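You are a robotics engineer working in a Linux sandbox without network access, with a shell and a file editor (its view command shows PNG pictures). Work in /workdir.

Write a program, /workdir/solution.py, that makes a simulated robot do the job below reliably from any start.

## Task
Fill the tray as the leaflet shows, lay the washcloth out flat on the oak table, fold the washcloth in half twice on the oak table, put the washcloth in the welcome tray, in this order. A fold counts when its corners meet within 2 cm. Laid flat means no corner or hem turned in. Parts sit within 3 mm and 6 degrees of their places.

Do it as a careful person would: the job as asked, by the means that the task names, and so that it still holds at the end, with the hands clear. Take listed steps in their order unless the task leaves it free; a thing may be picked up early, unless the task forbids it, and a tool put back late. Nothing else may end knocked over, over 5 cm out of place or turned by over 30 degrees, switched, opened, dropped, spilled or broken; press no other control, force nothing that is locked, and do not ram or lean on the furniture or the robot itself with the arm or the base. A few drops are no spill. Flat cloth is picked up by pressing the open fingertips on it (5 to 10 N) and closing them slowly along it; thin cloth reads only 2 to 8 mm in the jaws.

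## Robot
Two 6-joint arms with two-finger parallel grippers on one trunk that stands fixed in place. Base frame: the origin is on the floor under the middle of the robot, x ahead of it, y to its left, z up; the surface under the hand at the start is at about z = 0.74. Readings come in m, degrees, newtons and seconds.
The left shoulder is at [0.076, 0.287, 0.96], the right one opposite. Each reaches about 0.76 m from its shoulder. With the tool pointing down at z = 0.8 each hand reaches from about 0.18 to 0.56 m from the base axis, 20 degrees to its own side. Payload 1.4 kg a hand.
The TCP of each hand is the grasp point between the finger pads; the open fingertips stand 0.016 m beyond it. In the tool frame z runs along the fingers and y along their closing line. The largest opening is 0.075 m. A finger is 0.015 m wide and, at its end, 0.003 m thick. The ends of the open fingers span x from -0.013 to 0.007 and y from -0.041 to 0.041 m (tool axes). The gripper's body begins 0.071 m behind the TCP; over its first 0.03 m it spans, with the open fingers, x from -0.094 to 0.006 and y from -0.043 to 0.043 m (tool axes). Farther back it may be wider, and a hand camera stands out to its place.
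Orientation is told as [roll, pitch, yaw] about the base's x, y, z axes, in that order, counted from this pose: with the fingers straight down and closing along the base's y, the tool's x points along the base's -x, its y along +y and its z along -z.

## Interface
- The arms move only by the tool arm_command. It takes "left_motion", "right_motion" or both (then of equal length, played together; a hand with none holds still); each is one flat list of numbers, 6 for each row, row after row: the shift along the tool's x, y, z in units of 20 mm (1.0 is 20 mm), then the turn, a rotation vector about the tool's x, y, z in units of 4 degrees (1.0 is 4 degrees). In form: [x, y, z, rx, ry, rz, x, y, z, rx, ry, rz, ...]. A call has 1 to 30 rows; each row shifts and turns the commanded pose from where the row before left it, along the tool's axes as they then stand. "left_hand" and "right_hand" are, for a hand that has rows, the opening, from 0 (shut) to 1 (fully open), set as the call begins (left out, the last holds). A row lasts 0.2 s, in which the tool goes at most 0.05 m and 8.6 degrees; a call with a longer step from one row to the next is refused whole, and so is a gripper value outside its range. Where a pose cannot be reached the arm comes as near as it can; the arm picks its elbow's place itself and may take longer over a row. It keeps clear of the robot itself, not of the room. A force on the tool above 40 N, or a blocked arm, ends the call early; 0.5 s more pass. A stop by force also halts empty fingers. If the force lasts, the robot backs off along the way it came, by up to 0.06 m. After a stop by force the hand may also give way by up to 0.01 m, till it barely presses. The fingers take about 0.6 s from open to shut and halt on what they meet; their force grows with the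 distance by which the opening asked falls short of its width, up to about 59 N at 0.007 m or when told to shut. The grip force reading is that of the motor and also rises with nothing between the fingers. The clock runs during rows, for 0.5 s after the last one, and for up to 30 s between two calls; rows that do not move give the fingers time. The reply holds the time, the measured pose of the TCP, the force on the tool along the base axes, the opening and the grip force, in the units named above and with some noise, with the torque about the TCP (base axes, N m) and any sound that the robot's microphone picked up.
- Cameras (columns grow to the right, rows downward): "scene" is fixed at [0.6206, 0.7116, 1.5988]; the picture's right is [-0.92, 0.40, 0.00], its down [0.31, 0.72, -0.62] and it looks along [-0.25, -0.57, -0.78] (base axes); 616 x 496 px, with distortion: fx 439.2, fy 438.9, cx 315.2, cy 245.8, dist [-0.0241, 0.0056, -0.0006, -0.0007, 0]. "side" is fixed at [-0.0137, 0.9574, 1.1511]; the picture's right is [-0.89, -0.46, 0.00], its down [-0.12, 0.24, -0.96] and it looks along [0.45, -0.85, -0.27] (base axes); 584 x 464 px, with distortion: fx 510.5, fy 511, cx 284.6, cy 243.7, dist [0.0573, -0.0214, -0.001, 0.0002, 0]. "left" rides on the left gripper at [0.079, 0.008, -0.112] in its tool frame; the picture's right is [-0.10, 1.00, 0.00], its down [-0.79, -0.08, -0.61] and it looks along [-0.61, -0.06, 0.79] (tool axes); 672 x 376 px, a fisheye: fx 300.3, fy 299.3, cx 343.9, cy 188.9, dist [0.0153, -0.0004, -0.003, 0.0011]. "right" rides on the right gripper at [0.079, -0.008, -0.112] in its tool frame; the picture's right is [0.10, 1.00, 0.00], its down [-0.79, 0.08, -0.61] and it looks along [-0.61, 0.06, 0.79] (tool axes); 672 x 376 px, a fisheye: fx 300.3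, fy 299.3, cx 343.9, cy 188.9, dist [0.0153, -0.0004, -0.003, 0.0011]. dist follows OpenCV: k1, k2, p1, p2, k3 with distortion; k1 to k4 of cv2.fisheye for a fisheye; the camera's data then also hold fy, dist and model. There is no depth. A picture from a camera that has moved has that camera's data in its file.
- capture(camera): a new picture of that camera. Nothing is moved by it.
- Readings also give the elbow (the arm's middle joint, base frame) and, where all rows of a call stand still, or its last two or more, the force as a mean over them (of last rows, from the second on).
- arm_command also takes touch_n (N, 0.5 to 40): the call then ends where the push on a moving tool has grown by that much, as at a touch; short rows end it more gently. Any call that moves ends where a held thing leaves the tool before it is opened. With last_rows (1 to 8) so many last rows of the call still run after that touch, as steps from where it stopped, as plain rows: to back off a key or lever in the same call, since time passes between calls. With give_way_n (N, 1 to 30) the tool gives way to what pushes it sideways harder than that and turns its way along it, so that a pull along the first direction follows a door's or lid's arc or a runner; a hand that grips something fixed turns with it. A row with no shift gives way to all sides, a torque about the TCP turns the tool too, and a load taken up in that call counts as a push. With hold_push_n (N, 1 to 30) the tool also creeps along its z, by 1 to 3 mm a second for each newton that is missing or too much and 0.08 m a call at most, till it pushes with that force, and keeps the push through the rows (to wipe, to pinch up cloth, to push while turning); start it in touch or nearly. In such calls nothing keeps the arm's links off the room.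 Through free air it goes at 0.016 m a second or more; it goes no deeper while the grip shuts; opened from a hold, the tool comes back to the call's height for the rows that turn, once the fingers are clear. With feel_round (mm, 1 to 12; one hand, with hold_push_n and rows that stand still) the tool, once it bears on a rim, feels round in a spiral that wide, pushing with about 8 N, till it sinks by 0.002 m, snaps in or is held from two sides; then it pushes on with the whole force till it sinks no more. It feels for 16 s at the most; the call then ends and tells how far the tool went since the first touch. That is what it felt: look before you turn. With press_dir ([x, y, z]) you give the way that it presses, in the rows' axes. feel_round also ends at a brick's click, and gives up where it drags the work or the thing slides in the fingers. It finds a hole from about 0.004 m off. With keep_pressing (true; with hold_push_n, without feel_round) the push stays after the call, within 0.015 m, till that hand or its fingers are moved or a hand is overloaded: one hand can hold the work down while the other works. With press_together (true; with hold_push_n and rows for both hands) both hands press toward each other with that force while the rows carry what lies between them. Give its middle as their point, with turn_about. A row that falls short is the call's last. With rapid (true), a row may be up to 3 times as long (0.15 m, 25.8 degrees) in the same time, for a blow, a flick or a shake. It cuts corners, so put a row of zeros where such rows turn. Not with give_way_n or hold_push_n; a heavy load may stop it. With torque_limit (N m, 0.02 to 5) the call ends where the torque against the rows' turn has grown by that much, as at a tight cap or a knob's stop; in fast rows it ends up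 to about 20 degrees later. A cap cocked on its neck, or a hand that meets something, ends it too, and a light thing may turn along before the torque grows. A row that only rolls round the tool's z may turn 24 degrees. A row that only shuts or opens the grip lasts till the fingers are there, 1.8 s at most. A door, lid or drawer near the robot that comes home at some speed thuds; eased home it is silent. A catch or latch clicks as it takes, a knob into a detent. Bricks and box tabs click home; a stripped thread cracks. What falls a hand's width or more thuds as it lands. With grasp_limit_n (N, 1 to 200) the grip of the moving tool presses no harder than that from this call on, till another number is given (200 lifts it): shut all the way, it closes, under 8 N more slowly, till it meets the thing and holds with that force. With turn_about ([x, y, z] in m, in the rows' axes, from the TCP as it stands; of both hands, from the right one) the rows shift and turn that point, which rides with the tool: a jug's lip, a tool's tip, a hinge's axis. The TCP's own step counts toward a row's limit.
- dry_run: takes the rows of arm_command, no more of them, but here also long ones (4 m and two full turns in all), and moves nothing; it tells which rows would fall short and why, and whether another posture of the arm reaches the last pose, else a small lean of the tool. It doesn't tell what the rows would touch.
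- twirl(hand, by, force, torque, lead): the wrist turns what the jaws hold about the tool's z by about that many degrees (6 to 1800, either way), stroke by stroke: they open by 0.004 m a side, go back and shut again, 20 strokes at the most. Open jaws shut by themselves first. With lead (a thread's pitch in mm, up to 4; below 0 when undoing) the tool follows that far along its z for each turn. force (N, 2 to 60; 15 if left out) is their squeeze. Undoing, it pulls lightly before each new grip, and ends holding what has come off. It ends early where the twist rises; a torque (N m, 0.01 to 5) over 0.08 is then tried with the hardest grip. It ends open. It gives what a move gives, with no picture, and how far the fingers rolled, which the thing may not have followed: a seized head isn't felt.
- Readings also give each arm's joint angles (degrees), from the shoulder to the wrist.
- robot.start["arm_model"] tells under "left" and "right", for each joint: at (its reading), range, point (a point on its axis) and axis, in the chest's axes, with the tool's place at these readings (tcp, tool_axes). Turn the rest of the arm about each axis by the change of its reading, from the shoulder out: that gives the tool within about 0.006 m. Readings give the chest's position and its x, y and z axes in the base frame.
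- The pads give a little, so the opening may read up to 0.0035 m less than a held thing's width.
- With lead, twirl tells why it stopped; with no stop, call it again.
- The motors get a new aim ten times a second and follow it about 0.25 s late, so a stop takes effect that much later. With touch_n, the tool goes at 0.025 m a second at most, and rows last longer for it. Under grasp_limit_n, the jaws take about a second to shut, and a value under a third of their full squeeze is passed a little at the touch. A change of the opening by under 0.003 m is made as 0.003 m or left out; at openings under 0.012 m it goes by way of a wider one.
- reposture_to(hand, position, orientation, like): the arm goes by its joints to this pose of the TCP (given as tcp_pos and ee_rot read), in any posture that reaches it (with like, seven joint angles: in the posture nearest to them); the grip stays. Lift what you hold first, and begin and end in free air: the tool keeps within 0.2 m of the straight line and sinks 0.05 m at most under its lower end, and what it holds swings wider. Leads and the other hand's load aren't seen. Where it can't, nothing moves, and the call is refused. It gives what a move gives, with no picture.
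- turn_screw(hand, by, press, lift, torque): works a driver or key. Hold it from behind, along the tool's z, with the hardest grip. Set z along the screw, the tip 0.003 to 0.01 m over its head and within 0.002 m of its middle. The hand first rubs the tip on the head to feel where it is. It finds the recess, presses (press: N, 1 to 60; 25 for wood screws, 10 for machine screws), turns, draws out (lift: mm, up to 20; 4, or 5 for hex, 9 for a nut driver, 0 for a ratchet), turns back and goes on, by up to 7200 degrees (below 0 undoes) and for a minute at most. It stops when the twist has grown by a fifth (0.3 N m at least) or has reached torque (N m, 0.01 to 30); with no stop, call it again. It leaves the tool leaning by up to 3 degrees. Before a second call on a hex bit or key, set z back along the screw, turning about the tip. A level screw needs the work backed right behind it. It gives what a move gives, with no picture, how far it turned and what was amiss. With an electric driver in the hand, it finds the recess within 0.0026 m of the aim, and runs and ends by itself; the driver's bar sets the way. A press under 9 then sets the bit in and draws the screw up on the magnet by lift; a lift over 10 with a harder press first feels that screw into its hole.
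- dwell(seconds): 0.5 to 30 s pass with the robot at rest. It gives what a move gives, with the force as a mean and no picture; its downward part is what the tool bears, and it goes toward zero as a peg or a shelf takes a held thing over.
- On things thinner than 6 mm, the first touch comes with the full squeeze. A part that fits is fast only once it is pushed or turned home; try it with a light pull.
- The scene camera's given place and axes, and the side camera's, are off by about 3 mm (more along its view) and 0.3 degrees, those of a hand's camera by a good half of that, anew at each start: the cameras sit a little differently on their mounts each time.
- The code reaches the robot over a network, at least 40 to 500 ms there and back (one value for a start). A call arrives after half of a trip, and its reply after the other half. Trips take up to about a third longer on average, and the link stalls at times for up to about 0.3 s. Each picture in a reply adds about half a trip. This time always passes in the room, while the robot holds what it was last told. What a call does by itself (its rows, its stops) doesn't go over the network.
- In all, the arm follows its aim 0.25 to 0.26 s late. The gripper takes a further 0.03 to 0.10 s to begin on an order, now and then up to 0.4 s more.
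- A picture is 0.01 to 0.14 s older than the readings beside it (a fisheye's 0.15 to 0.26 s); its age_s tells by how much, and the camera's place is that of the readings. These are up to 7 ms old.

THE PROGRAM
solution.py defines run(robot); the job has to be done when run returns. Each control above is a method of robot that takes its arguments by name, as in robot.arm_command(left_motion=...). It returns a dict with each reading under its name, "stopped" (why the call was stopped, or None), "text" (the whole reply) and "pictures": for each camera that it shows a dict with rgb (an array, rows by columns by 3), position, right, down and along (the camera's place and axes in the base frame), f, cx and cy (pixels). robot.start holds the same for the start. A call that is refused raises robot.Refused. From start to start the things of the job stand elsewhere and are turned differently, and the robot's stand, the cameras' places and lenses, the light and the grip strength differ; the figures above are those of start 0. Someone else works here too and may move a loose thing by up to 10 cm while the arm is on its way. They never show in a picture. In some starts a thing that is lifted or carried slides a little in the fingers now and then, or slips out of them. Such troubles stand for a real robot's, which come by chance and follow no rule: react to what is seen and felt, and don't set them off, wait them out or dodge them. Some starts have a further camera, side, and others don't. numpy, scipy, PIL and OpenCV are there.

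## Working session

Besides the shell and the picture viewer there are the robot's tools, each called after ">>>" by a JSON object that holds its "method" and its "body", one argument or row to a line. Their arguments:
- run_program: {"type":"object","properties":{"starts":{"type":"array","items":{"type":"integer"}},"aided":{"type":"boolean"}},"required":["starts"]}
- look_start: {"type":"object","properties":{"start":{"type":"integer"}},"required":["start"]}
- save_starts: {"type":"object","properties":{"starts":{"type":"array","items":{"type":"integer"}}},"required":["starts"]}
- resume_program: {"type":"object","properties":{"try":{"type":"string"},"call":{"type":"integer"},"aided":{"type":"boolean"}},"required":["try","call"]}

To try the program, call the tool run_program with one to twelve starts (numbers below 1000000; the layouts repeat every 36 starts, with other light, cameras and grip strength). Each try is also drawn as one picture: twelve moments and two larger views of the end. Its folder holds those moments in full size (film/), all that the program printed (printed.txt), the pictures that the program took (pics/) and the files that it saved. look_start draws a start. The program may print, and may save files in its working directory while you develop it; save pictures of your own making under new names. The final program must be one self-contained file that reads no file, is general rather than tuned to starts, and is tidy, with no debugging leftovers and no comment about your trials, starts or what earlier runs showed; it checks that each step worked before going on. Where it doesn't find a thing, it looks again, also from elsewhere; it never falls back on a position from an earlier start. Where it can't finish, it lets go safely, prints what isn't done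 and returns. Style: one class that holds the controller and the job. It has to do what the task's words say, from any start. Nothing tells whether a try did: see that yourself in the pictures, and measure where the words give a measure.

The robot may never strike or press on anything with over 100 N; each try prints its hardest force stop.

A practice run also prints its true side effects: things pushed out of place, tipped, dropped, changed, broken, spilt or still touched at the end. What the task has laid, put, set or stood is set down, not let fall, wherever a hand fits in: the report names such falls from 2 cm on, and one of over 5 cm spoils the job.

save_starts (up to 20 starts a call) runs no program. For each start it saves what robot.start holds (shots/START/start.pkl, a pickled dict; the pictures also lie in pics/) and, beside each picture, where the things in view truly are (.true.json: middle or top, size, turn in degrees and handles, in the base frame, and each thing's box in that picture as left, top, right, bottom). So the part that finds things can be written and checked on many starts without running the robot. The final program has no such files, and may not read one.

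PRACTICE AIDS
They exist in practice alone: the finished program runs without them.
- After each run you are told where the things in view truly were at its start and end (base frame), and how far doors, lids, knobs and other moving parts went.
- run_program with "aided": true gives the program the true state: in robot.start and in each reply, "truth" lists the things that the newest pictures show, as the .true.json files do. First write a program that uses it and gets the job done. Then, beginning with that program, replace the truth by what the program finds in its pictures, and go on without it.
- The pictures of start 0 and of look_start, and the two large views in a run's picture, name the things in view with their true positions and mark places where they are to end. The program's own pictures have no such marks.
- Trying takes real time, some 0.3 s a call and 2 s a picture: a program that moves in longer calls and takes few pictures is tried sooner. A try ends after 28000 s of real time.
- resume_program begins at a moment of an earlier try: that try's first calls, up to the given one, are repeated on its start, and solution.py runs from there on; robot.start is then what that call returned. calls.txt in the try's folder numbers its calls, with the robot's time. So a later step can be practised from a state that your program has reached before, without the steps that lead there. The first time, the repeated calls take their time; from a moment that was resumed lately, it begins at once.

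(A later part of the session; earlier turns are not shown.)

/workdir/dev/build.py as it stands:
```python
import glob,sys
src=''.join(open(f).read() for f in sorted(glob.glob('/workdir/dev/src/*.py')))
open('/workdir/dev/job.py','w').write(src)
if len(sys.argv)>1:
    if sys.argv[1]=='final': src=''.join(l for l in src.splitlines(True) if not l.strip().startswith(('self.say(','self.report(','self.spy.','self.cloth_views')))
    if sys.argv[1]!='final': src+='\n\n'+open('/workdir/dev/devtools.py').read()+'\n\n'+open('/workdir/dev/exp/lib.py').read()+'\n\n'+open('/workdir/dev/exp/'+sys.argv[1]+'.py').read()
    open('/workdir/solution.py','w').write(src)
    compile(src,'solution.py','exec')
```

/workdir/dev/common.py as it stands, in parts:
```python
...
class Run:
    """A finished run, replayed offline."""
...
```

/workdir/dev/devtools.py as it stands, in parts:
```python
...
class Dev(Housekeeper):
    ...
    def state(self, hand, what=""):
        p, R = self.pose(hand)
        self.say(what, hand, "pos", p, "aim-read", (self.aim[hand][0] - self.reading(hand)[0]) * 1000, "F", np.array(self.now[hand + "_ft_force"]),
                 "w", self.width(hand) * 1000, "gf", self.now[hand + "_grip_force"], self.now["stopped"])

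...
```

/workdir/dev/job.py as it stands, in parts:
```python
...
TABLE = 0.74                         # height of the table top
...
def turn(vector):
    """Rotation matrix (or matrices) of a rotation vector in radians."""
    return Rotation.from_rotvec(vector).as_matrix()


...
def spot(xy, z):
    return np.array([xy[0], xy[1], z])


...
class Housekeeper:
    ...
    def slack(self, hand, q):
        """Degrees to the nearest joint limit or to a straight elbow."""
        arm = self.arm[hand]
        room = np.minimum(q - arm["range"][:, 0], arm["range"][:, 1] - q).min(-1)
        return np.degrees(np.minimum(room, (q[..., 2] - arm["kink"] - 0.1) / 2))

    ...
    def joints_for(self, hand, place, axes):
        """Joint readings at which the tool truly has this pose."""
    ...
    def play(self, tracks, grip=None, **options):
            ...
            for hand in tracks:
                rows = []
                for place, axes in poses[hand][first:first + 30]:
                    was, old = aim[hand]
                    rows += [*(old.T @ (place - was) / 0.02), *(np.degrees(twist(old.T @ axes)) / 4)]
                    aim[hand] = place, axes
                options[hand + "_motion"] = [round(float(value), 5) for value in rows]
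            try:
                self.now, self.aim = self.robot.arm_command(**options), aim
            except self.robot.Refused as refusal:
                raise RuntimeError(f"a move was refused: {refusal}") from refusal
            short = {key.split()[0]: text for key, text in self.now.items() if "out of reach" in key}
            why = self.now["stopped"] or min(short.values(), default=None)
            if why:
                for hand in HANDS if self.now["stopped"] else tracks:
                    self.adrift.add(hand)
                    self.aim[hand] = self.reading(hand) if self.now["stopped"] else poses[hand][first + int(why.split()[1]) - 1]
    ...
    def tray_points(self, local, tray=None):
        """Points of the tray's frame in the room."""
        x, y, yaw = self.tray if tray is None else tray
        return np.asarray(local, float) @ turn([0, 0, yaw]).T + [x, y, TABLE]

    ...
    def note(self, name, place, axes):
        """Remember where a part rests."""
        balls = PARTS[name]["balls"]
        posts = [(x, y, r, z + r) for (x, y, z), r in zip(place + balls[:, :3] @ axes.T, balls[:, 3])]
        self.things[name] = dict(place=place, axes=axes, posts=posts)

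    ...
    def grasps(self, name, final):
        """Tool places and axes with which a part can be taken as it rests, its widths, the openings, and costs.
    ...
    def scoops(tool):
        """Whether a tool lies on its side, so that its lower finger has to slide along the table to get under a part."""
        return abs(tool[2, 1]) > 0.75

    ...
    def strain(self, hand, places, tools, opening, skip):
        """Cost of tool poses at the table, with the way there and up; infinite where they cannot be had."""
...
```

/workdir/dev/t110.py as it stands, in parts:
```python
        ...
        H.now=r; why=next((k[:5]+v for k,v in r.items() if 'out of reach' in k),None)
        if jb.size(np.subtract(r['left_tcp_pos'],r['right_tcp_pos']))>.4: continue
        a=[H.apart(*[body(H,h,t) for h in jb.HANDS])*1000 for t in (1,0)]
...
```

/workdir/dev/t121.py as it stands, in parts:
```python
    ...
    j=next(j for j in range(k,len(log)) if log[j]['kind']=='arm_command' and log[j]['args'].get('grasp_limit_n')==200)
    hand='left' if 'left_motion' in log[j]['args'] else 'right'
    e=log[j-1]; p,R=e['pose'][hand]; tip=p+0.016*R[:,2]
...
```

>>> {"method": "run_program", "body": {
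  "starts": [71,143,179,215],
  "aided": true
}}

```text
start 71: the program ran to its end; ended at 286 s after 142 calls; force stops 0; side effects: none; picture: runs/082_start71/film.png
truly, at the start (base frame, m): monoi flask middle [0.67, -0.33, 0.779], turned -80.0 degrees; lotion flask middle [0.334, -0.397, 0.779], turned -18.0 degrees; bath salts flask middle [0.446, -0.37, 0.779], turned -168.0 degrees; guest soap middle [0.646, -0.249, 0.752], turned -56.0 degrees; bud vase middle [0.516, -0.068, 0.764], turned 166.0 degrees; tiare flower middle [0.751, 0.08, 0.751], turned -168.0 degrees; washcloth middle [0.414, 0.126, 0.757], its own corners [[0.379, 0.222, 0.743], [0.446, 0.143, 0.743], [0.53, 0.006, 0.743], [0.287, 0.107, 0.743]], 38% lying open; oak table top [0.575, 0.325, 0.74], turned -90.0 degrees; welcome tray top [0.383, -0.225, 0.746], turned -90.0 degrees; welcome tray middle [0.43, -0.225, 0.751], turned -90.0 degrees
truly, at the end (base frame, m): monoi flask middle [0.67, -0.33, 0.779], turned -80.0 degrees; lotion flask middle [0.334, -0.397, 0.779], turned -18.0 degrees; bath salts flask middle [0.446, -0.37, 0.779], turned -168.0 degrees; guest soap middle [0.646, -0.249, 0.752], turned -56.0 degrees; bud vase middle [0.516, -0.068, 0.764], turned 166.0 degrees; tiare flower middle [0.352, -0.189, 0.757], turned -2.0 degrees; washcloth middle [0.414, 0.126, 0.757], its own corners [[0.379, 0.222, 0.743], [0.446, 0.143, 0.743], [0.53, 0.006, 0.743], [0.287, 0.107, 0.743]], 38% lying open; oak table top [0.575, 0.325, 0.74], turned -90.0 degrees; welcome tray top [0.383, -0.225, 0.746], turned -90.0 degrees; orange t-shirt middle [0.462, 0.549, 0.766], its own corners (two of the hem, then the upper outer ends) [[0.48, 0.541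, 0.741], [0.446, 0.599, 0.741], [0.424, 0.636, 0.745], [0.529, 0.476, 0.741]], the middle of its top edge [0.462, 0.664, 0.741], 24% lying open; welcome tray middle [0.43, -0.225, 0.751], turned -90.0 degrees
fetched
cpu 50 MB 253 t 285.6 calls 142

start 143: the program ran to its end; ended at 1351 s after 427 calls; force stops 0; side effects: tiare block tipped; tiare block was pushed out of place; picture: runs/082_start143/film.png
truly, at the start (base frame, m): monoi flask middle [0.67, -0.33, 0.779], turned -80.0 degrees; lotion flask middle [0.334, -0.397, 0.779], turned -18.0 degrees; bath salts flask middle [0.446, -0.37, 0.779], turned -168.0 degrees; guest soap middle [0.646, -0.249, 0.752], turned -56.0 degrees; bud vase middle [0.516, -0.068, 0.764], turned 166.0 degrees; tiare flower middle [0.751, 0.08, 0.751], turned -168.0 degrees; washcloth middle [0.414, 0.126, 0.757], its own corners [[0.379, 0.222, 0.743], [0.446, 0.143, 0.743], [0.53, 0.006, 0.743], [0.287, 0.107, 0.743]], 38% lying open; oak table top [0.575, 0.325, 0.74], turned -90.0 degrees; welcome tray top [0.383, -0.225, 0.746], turned -90.0 degrees; welcome tray middle [0.43, -0.225, 0.751], turned -90.0 degrees
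truly, at the end (base frame, m): monoi flask middle [0.67, -0.33, 0.779], turned -80.0 degrees; lotion flask middle [0.334, -0.397, 0.779], turned -18.0 degrees; bath salts flask middle [0.446, -0.37, 0.779], turned -168.0 degrees; guest soap middle [0.646, -0.249, 0.752], turned -56.0 degrees; bud vase middle [0.516, -0.068, 0.764], turned 166.0 degrees; tiare flower middle [0.792, 0.013, 0.753], turned 119.0 degrees; washcloth middle [0.424, 0.023, 0.754], its own corners [[0.447, 0.172, 0.747], [0.467, 0.069, 0.743], [0.499, -0.072, 0.743], [0.275, 0.003, 0.743]], 44% lying open; oak table top [0.575, 0.325, 0.74], turned -90.0 degrees; welcome tray top [0.384, -0.236, 0.746], turned -90.0 degrees; orange t-shirt middle [0.462, 0.549, 0.766], its own corners (two of the hem, then the upper outer ends) [[0.48, 0.541, 0.741], [0.446, 0.599, 0.741], [0.424, 0.636, 0.745], [0.529, 0.476, 0.741]], the middle of its top edge [0.462, 0.664, 0.741], 24% lying open; welcome tray middle [0.431, -0.236, 0.751], turned -90.0 degrees
failed the flower is not in its place
block the flower block is not where it should be
cpu 449 MB 336 t 1351.4 calls 427

start 179: the program ran to its end; ended at 672 s after 232 calls; force stops 0; side effects: none; picture: runs/082_start179/film.png
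truly, at the start (base frame, m): monoi flask middle [0.67, -0.33, 0.779], turned -80.0 degrees; lotion flask middle [0.334, -0.397, 0.779], turned -18.0 degrees; bath salts flask middle [0.446, -0.37, 0.779], turned -168.0 degrees; guest soap middle [0.646, -0.249, 0.752], turned -56.0 degrees; bud vase middle [0.516, -0.068, 0.764], turned 166.0 degrees; tiare flower middle [0.751, 0.08, 0.751], turned -168.0 degrees; washcloth middle [0.414, 0.126, 0.757], its own corners [[0.379, 0.222, 0.743], [0.446, 0.143, 0.743], [0.53, 0.006, 0.743], [0.287, 0.107, 0.743]], 38% lying open; oak table top [0.575, 0.325, 0.74], turned -90.0 degrees; welcome tray top [0.383, -0.225, 0.746], turned -90.0 degrees; welcome tray middle [0.43, -0.225, 0.751], turned -90.0 degrees
truly, at the end (base frame, m): monoi flask middle [0.67, -0.33, 0.779], turned -80.0 degrees; lotion flask middle [0.334, -0.397, 0.779], turned -18.0 degrees; bath salts flask middle [0.446, -0.37, 0.779], turned -168.0 degrees; guest soap middle [0.646, -0.249, 0.752], turned -56.0 degrees; bud vase middle [0.516, -0.068, 0.764], turned 166.0 degrees; tiare flower middle [0.778, 0.076, 0.751], turned -48.0 degrees; washcloth middle [0.414, 0.126, 0.757], its own corners [[0.379, 0.222, 0.743], [0.446, 0.143, 0.743], [0.53, 0.006, 0.743], [0.287, 0.107, 0.743]], 38% lying open; oak table top [0.575, 0.325, 0.74], turned -90.0 degrees; welcome tray top [0.383, -0.225, 0.746], turned -90.0 degrees; orange t-shirt middle [0.462, 0.549, 0.766], its own corners (two of the hem, then the upper outer ends) [[0.48, 0.541, 0.741], [0.446, 0.599, 0.741], [0.424, 0.636, 0.745], [0.529, 0.476, 0.741]], the middle of its top edge [0.462, 0.664, 0.741], 24% lying open; welcome tray middle [0.43, -0.225, 0.751], turned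 -90.0 degrees
failed the flower is not in its place
cpu 201 MB 251 t 671.6 calls 232

start 215: the program ran to its end; ended at 478 s after 200 calls; force stops 0; side effects: none; picture: runs/082_start215/film.png
truly, at the start (base frame, m): monoi flask middle [0.67, -0.33, 0.779], turned -80.0 degrees; lotion flask middle [0.334, -0.397, 0.779], turned -18.0 degrees; bath salts flask middle [0.446, -0.37, 0.779], turned -168.0 degrees; guest soap middle [0.646, -0.249, 0.752], turned -56.0 degrees; bud vase middle [0.516, -0.068, 0.764], turned 166.0 degrees; tiare flower middle [0.751, 0.08, 0.751], turned -168.0 degrees; washcloth middle [0.414, 0.126, 0.757], its own corners [[0.379, 0.222, 0.743], [0.446, 0.143, 0.743], [0.53, 0.006, 0.743], [0.287, 0.107, 0.743]], 38% lying open; oak table top [0.575, 0.325, 0.74], turned -90.0 degrees; welcome tray top [0.383, -0.225, 0.746], turned -90.0 degrees; welcome tray middle [0.43, -0.225, 0.751], turned -90.0 degrees
truly, at the end (base frame, m): monoi flask middle [0.67, -0.33, 0.779], turned -80.0 degrees; lotion flask middle [0.334, -0.397, 0.779], turned -18.0 degrees; bath salts flask middle [0.446, -0.37, 0.779], turned -168.0 degrees; guest soap middle [0.646, -0.249, 0.752], turned -56.0 degrees; bud vase middle [0.516, -0.068, 0.764], turned 166.0 degrees; tiare flower middle [0.354, -0.189, 0.757], turned -18.0 degrees; washcloth middle [0.423, 0.026, 0.755], its own corners [[0.445, 0.181, 0.763], [0.456, 0.083, 0.743], [0.509, -0.05, 0.743], [0.294, 0.02, 0.743]], 38% lying open; oak table top [0.575, 0.325, 0.74], turned -90.0 degrees; welcome tray top [0.384, -0.231, 0.746], turned -90.0 degrees; orange t-shirt middle [0.462, 0.549, 0.766], its own corners (two of the hem, then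 the upper outer ends) [[0.48, 0.541, 0.741], [0.446, 0.599, 0.741], [0.424, 0.636, 0.745], [0.529, 0.476, 0.741]], the middle of its top edge [0.462, 0.664, 0.741], 24% lying open; welcome tray middle [0.431, -0.231, 0.751], turned -90.0 degrees
fetched
cpu 127 MB 254 t 477.9 calls 200
```

```bash
cd /workdir; cp dev/final_v2.py solution.py; for s in 71 143 179 215; do echo == $s; cut -c1-190 runs/082_start$s/notes.txt | head -48; done
```

```text
== 71
[37 t=82] missing ['flower', 'block']
[37 t=82] search flower
[42 t=114] search block
[53 t=152]   track block True [-5.3 -0.2  0. ] err [-2.1 -1.8  1.2]
[53 t=152] block [  44.6841 -220.1943    0.    ] 0.0008761
[56 t=162]   track block True [3.  1.3 0. ] err [ 0.8 -0.6  1.2]
[58 t=164]   track block True [3.  0.9 0. ] err [3.8 0.3 1.2]
[63 t=168] before shut left pos [0.6993 0.0914 0.7639] aim-read [ 0.6493 -0.1037  3.3835] F [-0.4  0.2  0.6] w 69.9 gf 0 None
[64 t=170] shut left pos [0.7004 0.0908 0.7672] aim-read [-0.5507  0.4963  0.1835] F [-0.3 -0.2  0. ] w 43.4 gf 40.2 None
[71 t=176]   load 1 [0.4 0.1 0.2] [ 0.1 -1.1 -0.1] w 43.4 
[79 t=185]   track block True [3.9 2.9 0. ] err [-0.1  3.5  1.2]
[81 t=189]   track block True [ 3.2 -3.1  0. ] err [3.1 0.4 1.2]
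[81 t=189] block [7.7963 0.2104 0.    ] -3.5
[86 t=200] uncover flower 0.2287
[86 t=200] search flower
[91 t=212] plan flower False left 6.979 pitch -18.53 yaw -86.41
[93 t=222]   track flower True [-5.4  5.3  0. ] err [-0.8  2.3  1.3]
[95 t=224]   track flower True [ 1.1 -2.3  0. ] err [-0.  -0.   1.3]
[99 t=228] before shut left pos [0.7569 0.0808 0.7617] aim-read [-2.3454 -0.8373 -5.4911] F [-0.4 -0.3 -0.2] w 26 gf 0.1 None
[100 t=231] shut left pos [0.7551 0.0803 0.7575] aim-read [-0.4454 -0.3373 -1.2911] F [-0.8 -0.4 -0.2] w 4.9 gf 14.3 None
[107 t=240]   load 1 [ 2.7 -2.2  6.1] [ 1.4 -2.7  2.4] w 4.9 
[115 t=249]   track flower True [ 3.9 -7.4  0. ] err [ 0.8 -1.3  0.2]
[118 t=254]   track block True [-0.2 -2.1  0. ] err [ 3.  -1.7  1.2]
[118 t=254] block [-42.3674 218.0701   0.    ] -4.31
[120 t=257]   track block True [-7.   3.6  0. ] err [-4.   1.9  1.2]
[122 t=259]   track block True [ 2.7 -2.2  0. ] err [-1.4 -0.3  1.2]
[131 t=269]   load 1 [3.4 0.6 1.7] [0.1 4.6 0.4] w 43.2 
[139 t=278]   track block True [-0.2 -0.3  0. ] err [ 2.3 -2.1  1.2]
[141 t=282]   track block True [1.8 2.8 0. ] err [4.2 0.8 1.2]
[141 t=282] block [-29.0189   3.5265   0.    ] -0.3673
== 143
[37 t=89] missing []
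[39 t=113]   track block True [-3.2  1.9  0. ] err [-0.9  3.9 -1.1]
[42 t=125]   track block True [ 1.6 -6.   0. ] err [ 0.7 -2.1 -1.1]
[42 t=125] block [  51.649  -226.0028    0.    ] -0.2925
[44 t=129]   track block True [3.  2.8 0. ] err [ 3.7  0.7 -1.1]
[46 t=130]   track block True [ 1.9 -1.4  0. ] err [ 5.7 -0.8 -1.1]
[47 t=132] TROUBLE a straight move is beyond the left arm
[51 t=138]   track block True [-4.9 -1.8  0. ] err [ 0.8 -2.6 -1.1]
[51 t=138] block [  51.7457 -226.4628    0.    ] -0.6033
[53 t=142]   track block True [4.6 2.8 0. ] err [ 5.4  0.2 -1.1]
[55 t=144]   track block True [ 0.3 -0.1  0. ] err [ 5.8  0.1 -1.1]
[59 t=146] before shut left pos [0.6868 0.0943 0.7241] aim-read [21.0016 -3.9405 44.2297] F [ 2.7 -2.  -3.3] w 70 gf 0.1 None
[60 t=150] shut left pos [0.7121 0.0877 0.7816] aim-read [ -6.5984   3.1595 -11.7703] F [-1.5  0.8  1. ] w 0 gf 0 None
[71 t=169]   track block False [0. 0. 0.] err [-42.9  12.   -6.1]
[71 t=169] search block
[125 t=366] TROUBLE the flower block is not where it should be
[130 t=388] uncover flower 0.2265
[130 t=388] search flower
[174 t=560] inspect flower 0 [-1.2179 -0.359   0.0034] 0.516
[174 t=560] TROUBLE the flower is not to be seen
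[179 t=575] uncover flower [-0.0014 -0.1027  0.    ]
[186 t=588] before shut right pos [0.4394 0.0079 0.7632] aim-read [ -7.6202 -16.5562 -31.4178] F [-1.2 -1.   6.1] w 60.1 gf 0.1 None
[187 t=590] shut right pos [0.4417 0.0125 0.7635] aim-read [-10.0202 -21.3562 -31.8178] F [0.2 2.1 9.3] w 6.3 gf 35 None
[189 t=592] pinched [6.3]
[192 t=597] search flower
[201 t=616] plan flower False right 2.694 pitch -25 yaw -90.46
[203 t=626]   track flower False [0. 0. 0.] err [-452.6 -553.    -2. ]
[203 t=626] search flower
[251 t=802] inspect flower 0 [1.2452 0.5744 0.0142] 1.688
[251 t=802] TROUBLE the flower is not to be seen
[255 t=811] uncover flower [-0.0127  0.1057  0.    ]
[262 t=822] before shut left pos [0.4399 0.15   0.7685] aim-read [ -9.0532  11.3106 -30.9384] F [-0.9 -0.4 10.2] w 57.8 gf 0 None
[263 t=828] shut left pos [0.4427 0.1425 0.7664] aim-read [-12.1532  18.8106 -28.5384] F [-1.3  0.  10.6] w 7.3 gf 19.9 None
[265 t=830] pinched [6.6]
[268 t=836] search flower
[314 t=985] inspect flower 0 [-1.1793  0.8722  0.0056] 0.894
[314 t=985] TROUBLE the flower is not to be seen
[321 t=1005] uncover flower [ 0.0024 -0.1014  0.    ]
[328 t=1018] before shut right pos [ 0.4674 -0.0042  0.7598] aim-read [-10.6285 -12.1171 -29.7466] F [1.7 1.6 8.5] w 59.7 gf 1.1 None
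[329 t=1020] shut right pos [0.4681 0.0008 0.7598] aim-read [-11.2285 -17.2171 -29.8466] F [-0.1 -0.4  9.3] w 4.6 gf 60.4 None
[331 t=1022] pinched [4.6]
[334 t=1028] search flower
[385 t=1218] inspect flower 0 [-0.3126 -0.0265 -0.0001] 0.163
[385 t=1218] TROUBLE the flower is not to be seen
[385 t=1218] search block
== 179
[38 t=80] missing ['flower', 'block']
[38 t=80] search flower
[76 t=255] search block
[90 t=305]   track block False [0. 0. 0.] err None
[90 t=305] search block
[109 t=367]   track block True [3.6 3.3 0. ] err [ 5.   4.9 -4.2]
[109 t=367] block [  53.6051 -216.6622    0.    ] -0.3368
[111 t=371]   track block True [ 2.7 -1.8  0. ] err [ 7.7  3.1 -4.2]
[113 t=372]   track block True [-1.1  2.   0. ] err [ 6.6  5.1 -4.2]
[118 t=376] before shut left pos [0.7061 0.0919 0.7609] aim-read [ 0.8547 -0.3574 -1.7962] F [-1.  -0.3  1. ] w 69.9 gf 0 None
[119 t=378] shut left pos [0.706  0.0918 0.7609] aim-read [ 0.8547 -0.2574 -1.7962] F [0.  0.4 0.9] w 43.2 gf 41.1 None
[126 t=385]   load 1 [ 0.4  0.1 -0.7] [-0.   0.2  0.1] w 43.2 
[134 t=394]   track block False [0. 0. 0.] err [-1.2  7.4 -4.2]
[136 t=397]   track block True [-1.2 -0.   0. ] err [-2.4  7.3 -4.2]
[136 t=397] block [ 0.3527 -0.7612  0.    ] 0.5117
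[140 t=407] uncover flower 0.2301
[140 t=407] search flower
[144 t=417] rake flower left 0.3878 [0.7557 0.0644 0.766 ] [-0.012  0.069  0.   ]
[150 t=436]   track block True [ 2.2 -2.3  0. ] err [-0.2  5.1 -4.2]
[155 t=450] uncover flower 0.2353
[155 t=450] search flower
[161 t=469] uncover flower 0.2328
[161 t=469] search flower
[189 t=579] uncover flower 0.2433
[189 t=579] search flower
[198 t=605] uncover flower 0.2371
[198 t=605] search flower
[206 t=636]   track block True [-4.1 -2.3  0. ] err [-4.3  2.8 -4.2]
[206 t=636] block [-51.4942 214.6818   0.    ] 0.285
[208 t=640]   track block True [5.7 1.2 0. ] err [ 1.4  4.  -4.2]
[210 t=642]   track block True [-0.8  0.5  0. ] err [ 0.6  4.5 -4.2]
[220 t=654]   load 1 [0.1 0.3 0. ] [-0.   0.5  0.1] w 43 
[228 t=663]   track block True [ 0.3 -1.   0. ] err [ 2.8  2.8 -4.2]
[231 t=668]   track block True [-2.1  2.2  0. ] err [ 0.7  5.  -4.2]
[231 t=668] block [-32.7753   0.7293   0.    ] -0.236
== 215
[37 t=77] missing ['flower', 'block']
[37 t=77] search flower
[81 t=266] inspect flower 0 [-0.016  -0.074  -0.0002] 0.1633
[81 t=266] TROUBLE the flower is not to be seen
[86 t=279] uncover flower [-0.0024 -0.1009  0.    ]
[93 t=290] before shut right pos [0.4363 0.0063 0.7574] aim-read [ -7.671  -14.0466 -25.381 ] F [ 0.2 -0.1  8.4] w 60.1 gf 0.1 None
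[94 t=292] shut right pos [0.437  0.0135 0.7572] aim-read [ -8.371  -21.3466 -25.381 ] F [-1.1  0.1  7.6] w 6.3 gf 36.8 None
[96 t=294] pinched [5.9]
[99 t=299] search flower
[104 t=313] search block
[110 t=334]   track block True [ 0.7 -1.   0. ] err [ 7.  -4.8  0.5]
[110 t=334] block [  50.6685 -220.9933    0.    ] -7.83
[113 t=338]   track block True [-6.  -0.7  0. ] err [ 1.  -5.5  0.5]
[115 t=340]   track block True [-4.   0.3  0. ] err [-3.1 -5.2  0.5]
[120 t=343] before shut left pos [0.6933 0.0893 0.7647] aim-read [ 0.2296 -0.3067 -0.3917] F [-1.1  1.3  0.2] w 70 gf 0 None
[121 t=345] shut left pos [0.6936 0.0891 0.765 ] aim-read [-0.0704 -0.1067 -0.6917] F [-1.3  0.4  0. ] w 43.6 gf 41.1 None
[128 t=351]   load 1 [ 1.8 -0.9  1.3] [ 0.1  0.3 -0.3] w 43.6 
[136 t=360]   track block True [6.7 0.2 0. ] err [-0.8 -3.7  0.5]
[138 t=363]   track block True [ 5.5 -1.9  0. ] err [ 4.6 -5.6  0.5]
[138 t=363] block [12.0291 -1.7015  0.    ] -3.954
[143 t=378] uncover flower 0.2469
[143 t=378] search flower
[148 t=393] plan flower False left 6.739 pitch -28.04 yaw -55.17
[150 t=404]   track flower True [-21.4 -33.8   0. ] err [ 4.6 -7.   0.3]
[150 t=404] plan flower False left 7.571 pitch -18.53 yaw -76.03
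[153 t=413]   track flower True [-1.2  1.5  0. ] err [ 1.3 -5.4  0.3]
[155 t=416]   track flower True [-1.5  0.5  0. ] err [-0.6 -4.9  0.3]
[159 t=420] before shut left pos [0.7561 0.081  0.7624] aim-read [-2.0714 -1.4172 -6.2978] F [-4.4  0.9  2. ] w 25.7 gf 0.1 None
[160 t=423] shut left pos [0.7545 0.0813 0.7586] aim-read [-0.4714 -1.7172 -2.4978] F [-0.1  0.4  1.2] w 5 gf 14.8 None
[167 t=432]   load 1 [ 0.4 -0.6  1. ] [ 0.7 -0.7  1.2] w 5 
[175 t=441]   track flower True [ 6.4 -2.1  0. ] err [ 0.6 -6.3  0.1]
[177 t=447]   track block True [ 2.  -0.4  0. ] err [ 6.6 -5.9  0.5]
[177 t=447] block [-36.01   217.9472   0.    ] -1.821
[179 t=450]   track block True [-8.1  0.4  0. ] err [-1.5 -5.6  0.5]
[181 t=452]   track block True [ 4.8 -1.2  0. ] err [ 3.2 -6.8  0.5]
[189 t=462]   load 1 [ 5.6 -0.5 -0.4] [ 0.3  6.8 -0.3] w 43.2 
[197 t=470]   track block True [2.2 1.2 0. ] err [ 3.6 -6.8  0.5]
[199 t=473]   track block True [0.1 0.1 0. ] err [ 3.7 -6.8  0.5]
[199 t=473] block [-30.5502   1.0814   0.    ] 1.376
```

```bash
cd /workdir/dev; python3 build.py; cat > t168.py <<'E'
from common import *
import job as jb
from job import *
R=Run('082_start143'); H=R.H
for e in R.log:
    if 52<=e['n']<=61 and e['kind']=='arm_command':
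        r=e['reply']; rows=np.array(e['args'].get('left_motion',[])).reshape(-1,6)
        print(e['n'],r['t'],r['left_tcp_pos'],r['left_ee_rot'],r['left_joint angles'],r['left_ft_force'],r['stopped'],len(rows),'aim',e['aim']['left'][0].round(4) if 'aim' in e else None)
        print('   ',r['text'][:200].replace('\n',' | '))
        if len(rows)<4: print(rows)
print('kink',np.degrees(H.arm['left']['kink']),np.degrees(H.arm['left']['range']))
R=Run('082_start179'); H=R.H; H.blind=[]; H.edge=R.state['edge']
for e in R.log:
    if 141<=e['n']<=147 and 'mind' in e: print(e['n'],e['kind'],e['mind']['things'].get('flower',{}).get('place'),e['mind']['things'].get('flower',{}).get('axes',np.eye(3))[:,2])
t,tray=R.state['frames']
print(H.tray_points((np.array([.751,.08,.751])-spot(t['centre'],TABLE))@turn([0,0,np.radians(t['yaw']+90)]),tray))
E
python3 t168.py; sed -n 100,221p src/b_arm.py
```

```text
52 142.2 [0.6288, 0.1066, 0.8411] [-3.0, -45.6, -10.9] [19.2, 50.4, 0.0, 73.8, 10.3, 92.9, 5.8] [3.8, -1.2, -1.7] None 17 aim [0.629 0.108 0.846]
    t: 142.2 | left_tcp_pos: [0.6288, 0.1066, 0.8411] | left_ee_rot: [-3.0, -45.6, -10.9] | left_ft_force: [3.8, -1.2, -1.7] | left_moment: [-0.01, -0.01, -0.01] | left_gripper_width: 0.07 | left_grip_force: 0.1 | left
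54 143.8 [0.6756, 0.0994, 0.7897] [-2.9, -45.8, -9.8] [18.5, 67.6, 0.0, 52.8, 13.8, 93.3, 6.1] [-6.2, 2.0, 0.6] None 4 aim [0.677 0.1   0.787]
    t: 143.8 | left_tcp_pos: [0.6756, 0.0994, 0.7897] | left_ee_rot: [-2.9, -45.8, -9.8] | left_ft_force: [-6.2, 2.0, 0.6] | left_moment: [0.0, -0.06, -0.03] | left_gripper_width: 0.07 | left_grip_force: 0.1 | left_joi
56 145.4 [0.6992, 0.0915, 0.7469] [-2.7, -44.7, -9.9] [18.5, 87.1, 0.0, 22.3, 25.9, 93.3, 6.1] [-0.9, 0.4, 0.6] None 4 aim [0.703 0.093 0.751]
    t: 145.4 | left_tcp_pos: [0.6992, 0.0915, 0.7469] | left_ee_rot: [-2.7, -44.7, -9.9] | left_ft_force: [-0.9, 0.4, 0.6] | left_moment: [0.02, 0.04, -0.02] | left_gripper_width: 0.07 | left_grip_force: 0.1 | left_joi
57 146.4 [0.6839, 0.0977, 0.7108] [-1.8, -40.3, -10.4] [18.4, 91.6, 0.0, 18.9, 29.3, 93.3, 6.1] [2.7, -2.0, -3.3] None 2 aim [0.705 0.094 0.755]
    t: 146.4 | left_tcp_pos: [0.6839, 0.0977, 0.7108] | left_ee_rot: [-1.8, -40.3, -10.4] | left_ft_force: [2.7, -2.0, -3.3] | left_moment: [0.0, 0.06, -0.03] | left_gripper_width: 0.07 | left_grip_force: 0.1 | left_jo
[[-0.101  0.035 -0.029  0.001 -0.    -0.001]
 [-0.105  0.034 -0.03   0.001 -0.    -0.001]]
60 149.5 [0.7115, 0.0906, 0.7668] [-3.6, -48.2, -8.9] [18.2, 85.4, 0.0, 23.2, 23.1, 93.3, 6.2] [-1.5, 0.8, 1.0] None 2 aim [0.705 0.094 0.755]
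    t: 149.5 | left_tcp_pos: [0.7115, 0.0906, 0.7668] | left_ee_rot: [-3.6, -48.2, -8.9] | left_ft_force: [-1.5, 0.8, 1.0] | left_mean force: [-0.5, -0.12, 0.46] | left_moment: [-0.01, -0.05, -0.01] | left_gripper_wi
[[ 0. -0.  0. -0.  0.  0.]
 [ 0.  0.  0.  0.  0.  0.]]
kink 13.766690967783262 [[-148.  173.]
 [ -88.  118.]
 [   2.  175.]
 [ -88.   88.]
 [   2.  178.]
 [-118.  118.]]
141 arm_command None [0. 0. 1.]
142 capture None [0. 0. 1.]
143 arm_command None [0. 0. 1.]
144 capture None [0. 0. 1.]
145 arm_command [0.761 0.044 0.739] [0.032 0.965 0.259]
146 arm_command [0.761 0.044 0.739] [0.032 0.965 0.259]
147 arm_command [0.761 0.044 0.739] [0.032 0.965 0.259]
[0.761 0.073 0.751]

    def joints_for(self, hand, place, axes):
        """Joint readings at which the tool truly has this pose."""
        flaw = self.flaw[hand]
        base, tilt = self.arm[hand]["base"], turn([flaw[15], flaw[16], 0])
        axes = tilt.T @ axes @ turn(flaw[20:23]).T
        q = self.solve(hand, (place - base - flaw[12:15]) @ tilt + base - axes @ flaw[17:20], axes)
        readings = q - self.give(hand, q - flaw[:6], flaw)
        straight = q[..., 2] < self.arm[hand]["kink"] + 0.02
        readings[..., 2] = np.where(straight, self.arm[hand]["kink"], readings[..., 2])
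        return readings

    def joints(self, hand):
        return self.solve(hand, *self.reading(hand))

    def pose(self, hand):
        """True pose of the tool now."""
        return self.true_pose(hand, self.joints(hand))

    def goal(self, hand):
        """True pose that the tool is commanded to."""
        return self.true_pose(hand, self.solve(hand, *self.aim[hand]))

    def width(self, hand):
        return self.now[hand + "_gripper_width"]

    # ------------------------------------------------------------------ motion

    @contextlib.contextmanager
    def attempt(self, remedy):
        """A piece of work after whose failure the remedy is applied, so that it can be tried again."""
        try:
            yield
        except MISHAPS as trouble:
            self.say("TROUBLE", trouble)
            for _ in range(2):
                with contextlib.suppress(*MISHAPS):
                    return remedy()

    @contextlib.contextmanager
    def at_work(self, hands):
        """A while in which these hands stay where they are, and neither make way nor go to look."""
        self.busy = set(hands)
        try:
            yield
        finally:
            self.busy = set()

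    @staticmethod
    def strides(places, axes, step, degrees):
        """How many rows of this length and turn it takes from each pose to the next."""
        spins = np.degrees(size(twist(axes[1:] @ axes[:-1].transpose(0, 2, 1))))
        return np.maximum(size(np.diff(places, axis=0)) / step, spins / degrees)

    @staticmethod
    def resample(marks, stations, track, **options):
        return np.stack([np.interp(marks, stations, column, **options) for column in track.T], 1)

    def play(self, tracks, grip=None, **options):
        """Run joint tracks of one or both hands as rows; returns why it stopped early, if it did."""
        count, strides, poses = max(len(track) for track in tracks.values()), [], {}
        tracks = {hand: np.vstack([self.solve(hand, *self.aim[hand]), track] + [track[-1]] * (count - len(track))) for hand, track in tracks.items()}
        for hand, track in tracks.items():
            self.last_moved = hand
            if self.slack(hand, track[-1]) < 0:
                raise RuntimeError(f"a pose is beyond the {hand} arm")
            strides.append(self.strides(*self.chain(hand, track)[:2], 0.046, 8))
        marks = np.concatenate([k + np.linspace(0, 1, int(stride) + 2)[1:] for k, stride in enumerate(np.max(strides, 0))])
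        for hand, track in tracks.items():
            poses[hand] = list(zip(*self.chain(hand, self.resample(marks, np.arange(count + 1), track))[:2]))
        for hand, width in (grip or {}).items():
            options[hand + "_hand"] = float(np.clip(width / JAW, 0, 1))
        for first in range(0, len(marks), 30):
            aim = dict(self.aim)
            for hand in tracks:
                rows = []
                for place, axes in poses[hand][first:first + 30]:
                    was, old = aim[hand]
                    rows += [*(old.T @ (place - was) / 0.02), *(np.degrees(twist(old.T @ axes)) / 4)]
                    aim[hand] = place, axes
                options[hand + "_motion"] = [round(float(value), 5) for value in rows]
            try:
                self.now, self.aim = self.robot.arm_command(**options), aim
            except self.robot.Refused as refusal:
                raise RuntimeError(f"a move was refused: {refusal}") from refusal
            short = {key.split()[0]: text for key, text in self.now.items() if "out of reach" in key}
            why = self.now["stopped"] or min(short.values(), default=None)
            if why:
                for hand in HANDS if self.now["stopped"] else tracks:
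                    self.adrift.add(hand)
                    self.aim[hand] = self.reading(hand) if self.now["stopped"] else poses[hand][first + int(why.split()[1]) - 1]
                    if hand in short and "other arm" not in short[hand]:
                        self.shunned[hand].append(self.solve(hand, *self.aim[hand]))
                return why
        return None

    def anchor(self, hand):
        """In free air, command a hand anew to where it stands if its command is in doubt, as after a stop of either arm."""
        if hand in self.adrift or size(self.aim[hand][0] - self.reading(hand)[0]) > 0.007:
            place, turned, joints = (self.now[hand + key] for key in ("_tcp_pos", "_ee_rot", "_joint angles"))
            self.aim[hand] = self.reading(hand)
            with contextlib.suppress(self.robot.Refused):
                self.now = self.robot.reposture_to(hand=hand, position=list(place), orientation=list(turned), like=list(joints))
                self.adrift.discard(hand)

    def lines(self, paths, step, stray):
        """Joint tracks that take one or both tools, in step, on straight lines through true poses, or within stray of them."""
        was = {hand: self.goal(hand) for hand in paths}
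        tracks = {hand: [] for hand in paths}
        for leg in zip(*paths.values()):
            shifts = {hand: (np.asarray(place, float) - was[hand][0], twist(was[hand][1].T @ (was[hand][1] if axes is None else axes)))
                      for hand, (place, axes) in zip(paths, leg)}
            count = max(max(size(shift) / step, np.degrees(size(spin)) / min(7.5, 400 * step)) for shift, spin in shifts.values())
            share = np.linspace(0, 1, int(count) + 2)[1:, None]
            for hand, (shift, spin) in shifts.items():
                places, turns = was[hand][0] + share * shift, was[hand][1] @ turn(share * spin)
                tracks[hand].append(self.within_range(hand, self.joints_for(hand, places, turns)))
                if size(self.true_pose(hand, tracks[hand][-1])[0] - places).max() > stray:
                    raise RuntimeError(f"a straight move is beyond the {hand} arm")
                was[hand] = places[-1], turns[-1]
        return {hand: np.concatenate(track) for hand, track in tracks.items()}
```

```bash
cd /workdir/dev; sed -n 52,66p src/d_plan.py; sed -n 200,210p src/d_plan.py; cat > t169.py <<'E'
from common import *
import job as jb
from job import *
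import glob
seen=set()
for f in glob.glob('/workdir/shots/*/pics/*.true.json'):
    T={t['name']+(' top' if 'top' in t else ''):t for t in json.load(open(f))['things']}
    if 'leaflet' in T and 'welcome tray' in T: seen.add((tuple(np.round(np.array(T['leaflet']['centre'])-T['welcome tray']['centre'],3)),tuple(T['leaflet']['size'])))
print(seen)
R=Run('082_start179'); H=R.H; H.blind=[]; H.edge=R.state['edge']
import copy
H.__dict__.update(copy.deepcopy([e for e in R.log if e['n']==145][0]['mind']))
print(H.tray,H.backdrop)
F=H.things['flower']
for bd in (H.backdrop,.80):
  H.backdrop=bd
  for dx in (0,.005,.01,.02,.03):
    H.note('flower',F['place']+[dx,0,0],F['axes'])
    places,tools,widths,openings,costs=H.grasps('flower',False)
    c=costs+H.strain('left',places,tools,openings,['flower']); k=c.argmin()
    print(bd,dx,np.isfinite(c).sum(),c.min().round(1),H.scoops(tools[k]),H.slack('left',H.joints_for('left',places[k],tools[k])).round(1),np.degrees(H.joints_for('left',places[k],tools[k])).round())
E
python3 t169.py
```

```text
        Unless low, it has to keep above everything that may stand on the table.
        """
        points, radii = self.body(hand, q, self.width(hand) if width is None else width)
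        if low:
            ground = self.ground(points)
            gaps = np.where((radii == 0) & (ground > 0), 1, ground)
        else:
            gaps = points[..., 2] - TABLE - CLUTTER
        gaps = np.minimum(gaps, self.gap(points, skip))
        gaps = np.minimum(gaps, self.backdrop + 0.25 * (points[..., 2] - TABLE) - points[..., 0])
        other = OTHER[hand]
        posture = self.rest(other) if "arm" in skip else self.joints(other)
        room = (np.minimum(gaps, self.trunk(hand, q, points, posture) - GUARD) - radii).min(-1)
        if "arm" not in skip:
            room = np.minimum(room, self.apart((points, radii), self.body(other, posture, self.width(other))) - 0.05)
                self.tray = view and self.spot_tray(view)
        if self.tray is None:
            raise RuntimeError("the tray is not to be seen")

    def get_bearings(self):
        """Look at the tray from many postures of each arm, to learn where it is and how the arms err."""
        self.find_tray()
        self.backdrop = self.tray[0] + 0.34
        views = []
        for hand in ("right", "left"):
            fitted = []
{((np.float64(0.362), np.float64(0.019), np.float64(0.122)), (0.42, 0.193, 0.265)), ((np.float64(0.35), np.float64(0.017), np.float64(0.122)), (0.42, 0.193, 0.265))}
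[ 0.436 -0.229 -0.01 ] 0.7700000000000002
0.7700000000000002 0 0 inf False -18.4 [ 23.  91.  14. 106. 140. 128.]
0.7700000000000002 0.005 0 inf False -18.3 [ 23.  91.  14. 106. 140. 128.]
0.7700000000000002 0.01 0 inf False -18.2 [ 23.  91.  14. 106. 140. 128.]
0.7700000000000002 0.02 0 inf False -17.9 [ 23.  91.  14. 106. 140. 127.]
0.7700000000000002 0.03 0 inf False -17.6 [ 22.  91.  14. 106. 140. 127.]
0.8 0 22 4.0 True 7.8 [ 16.  92.  35. -13.  98.  84.]
0.8 0.005 9 4.6 True 4.5 [16. 95. 28. -9. 98. 84.]
0.8 0.01 0 inf False -18.2 [ 23.  91.  14. 106. 140. 128.]
0.8 0.02 0 inf False -17.9 [ 23.  91.  14. 106. 140. 127.]
0.8 0.03 0 inf False -17.6 [ 22.  91.  14. 106. 140. 127.]
```

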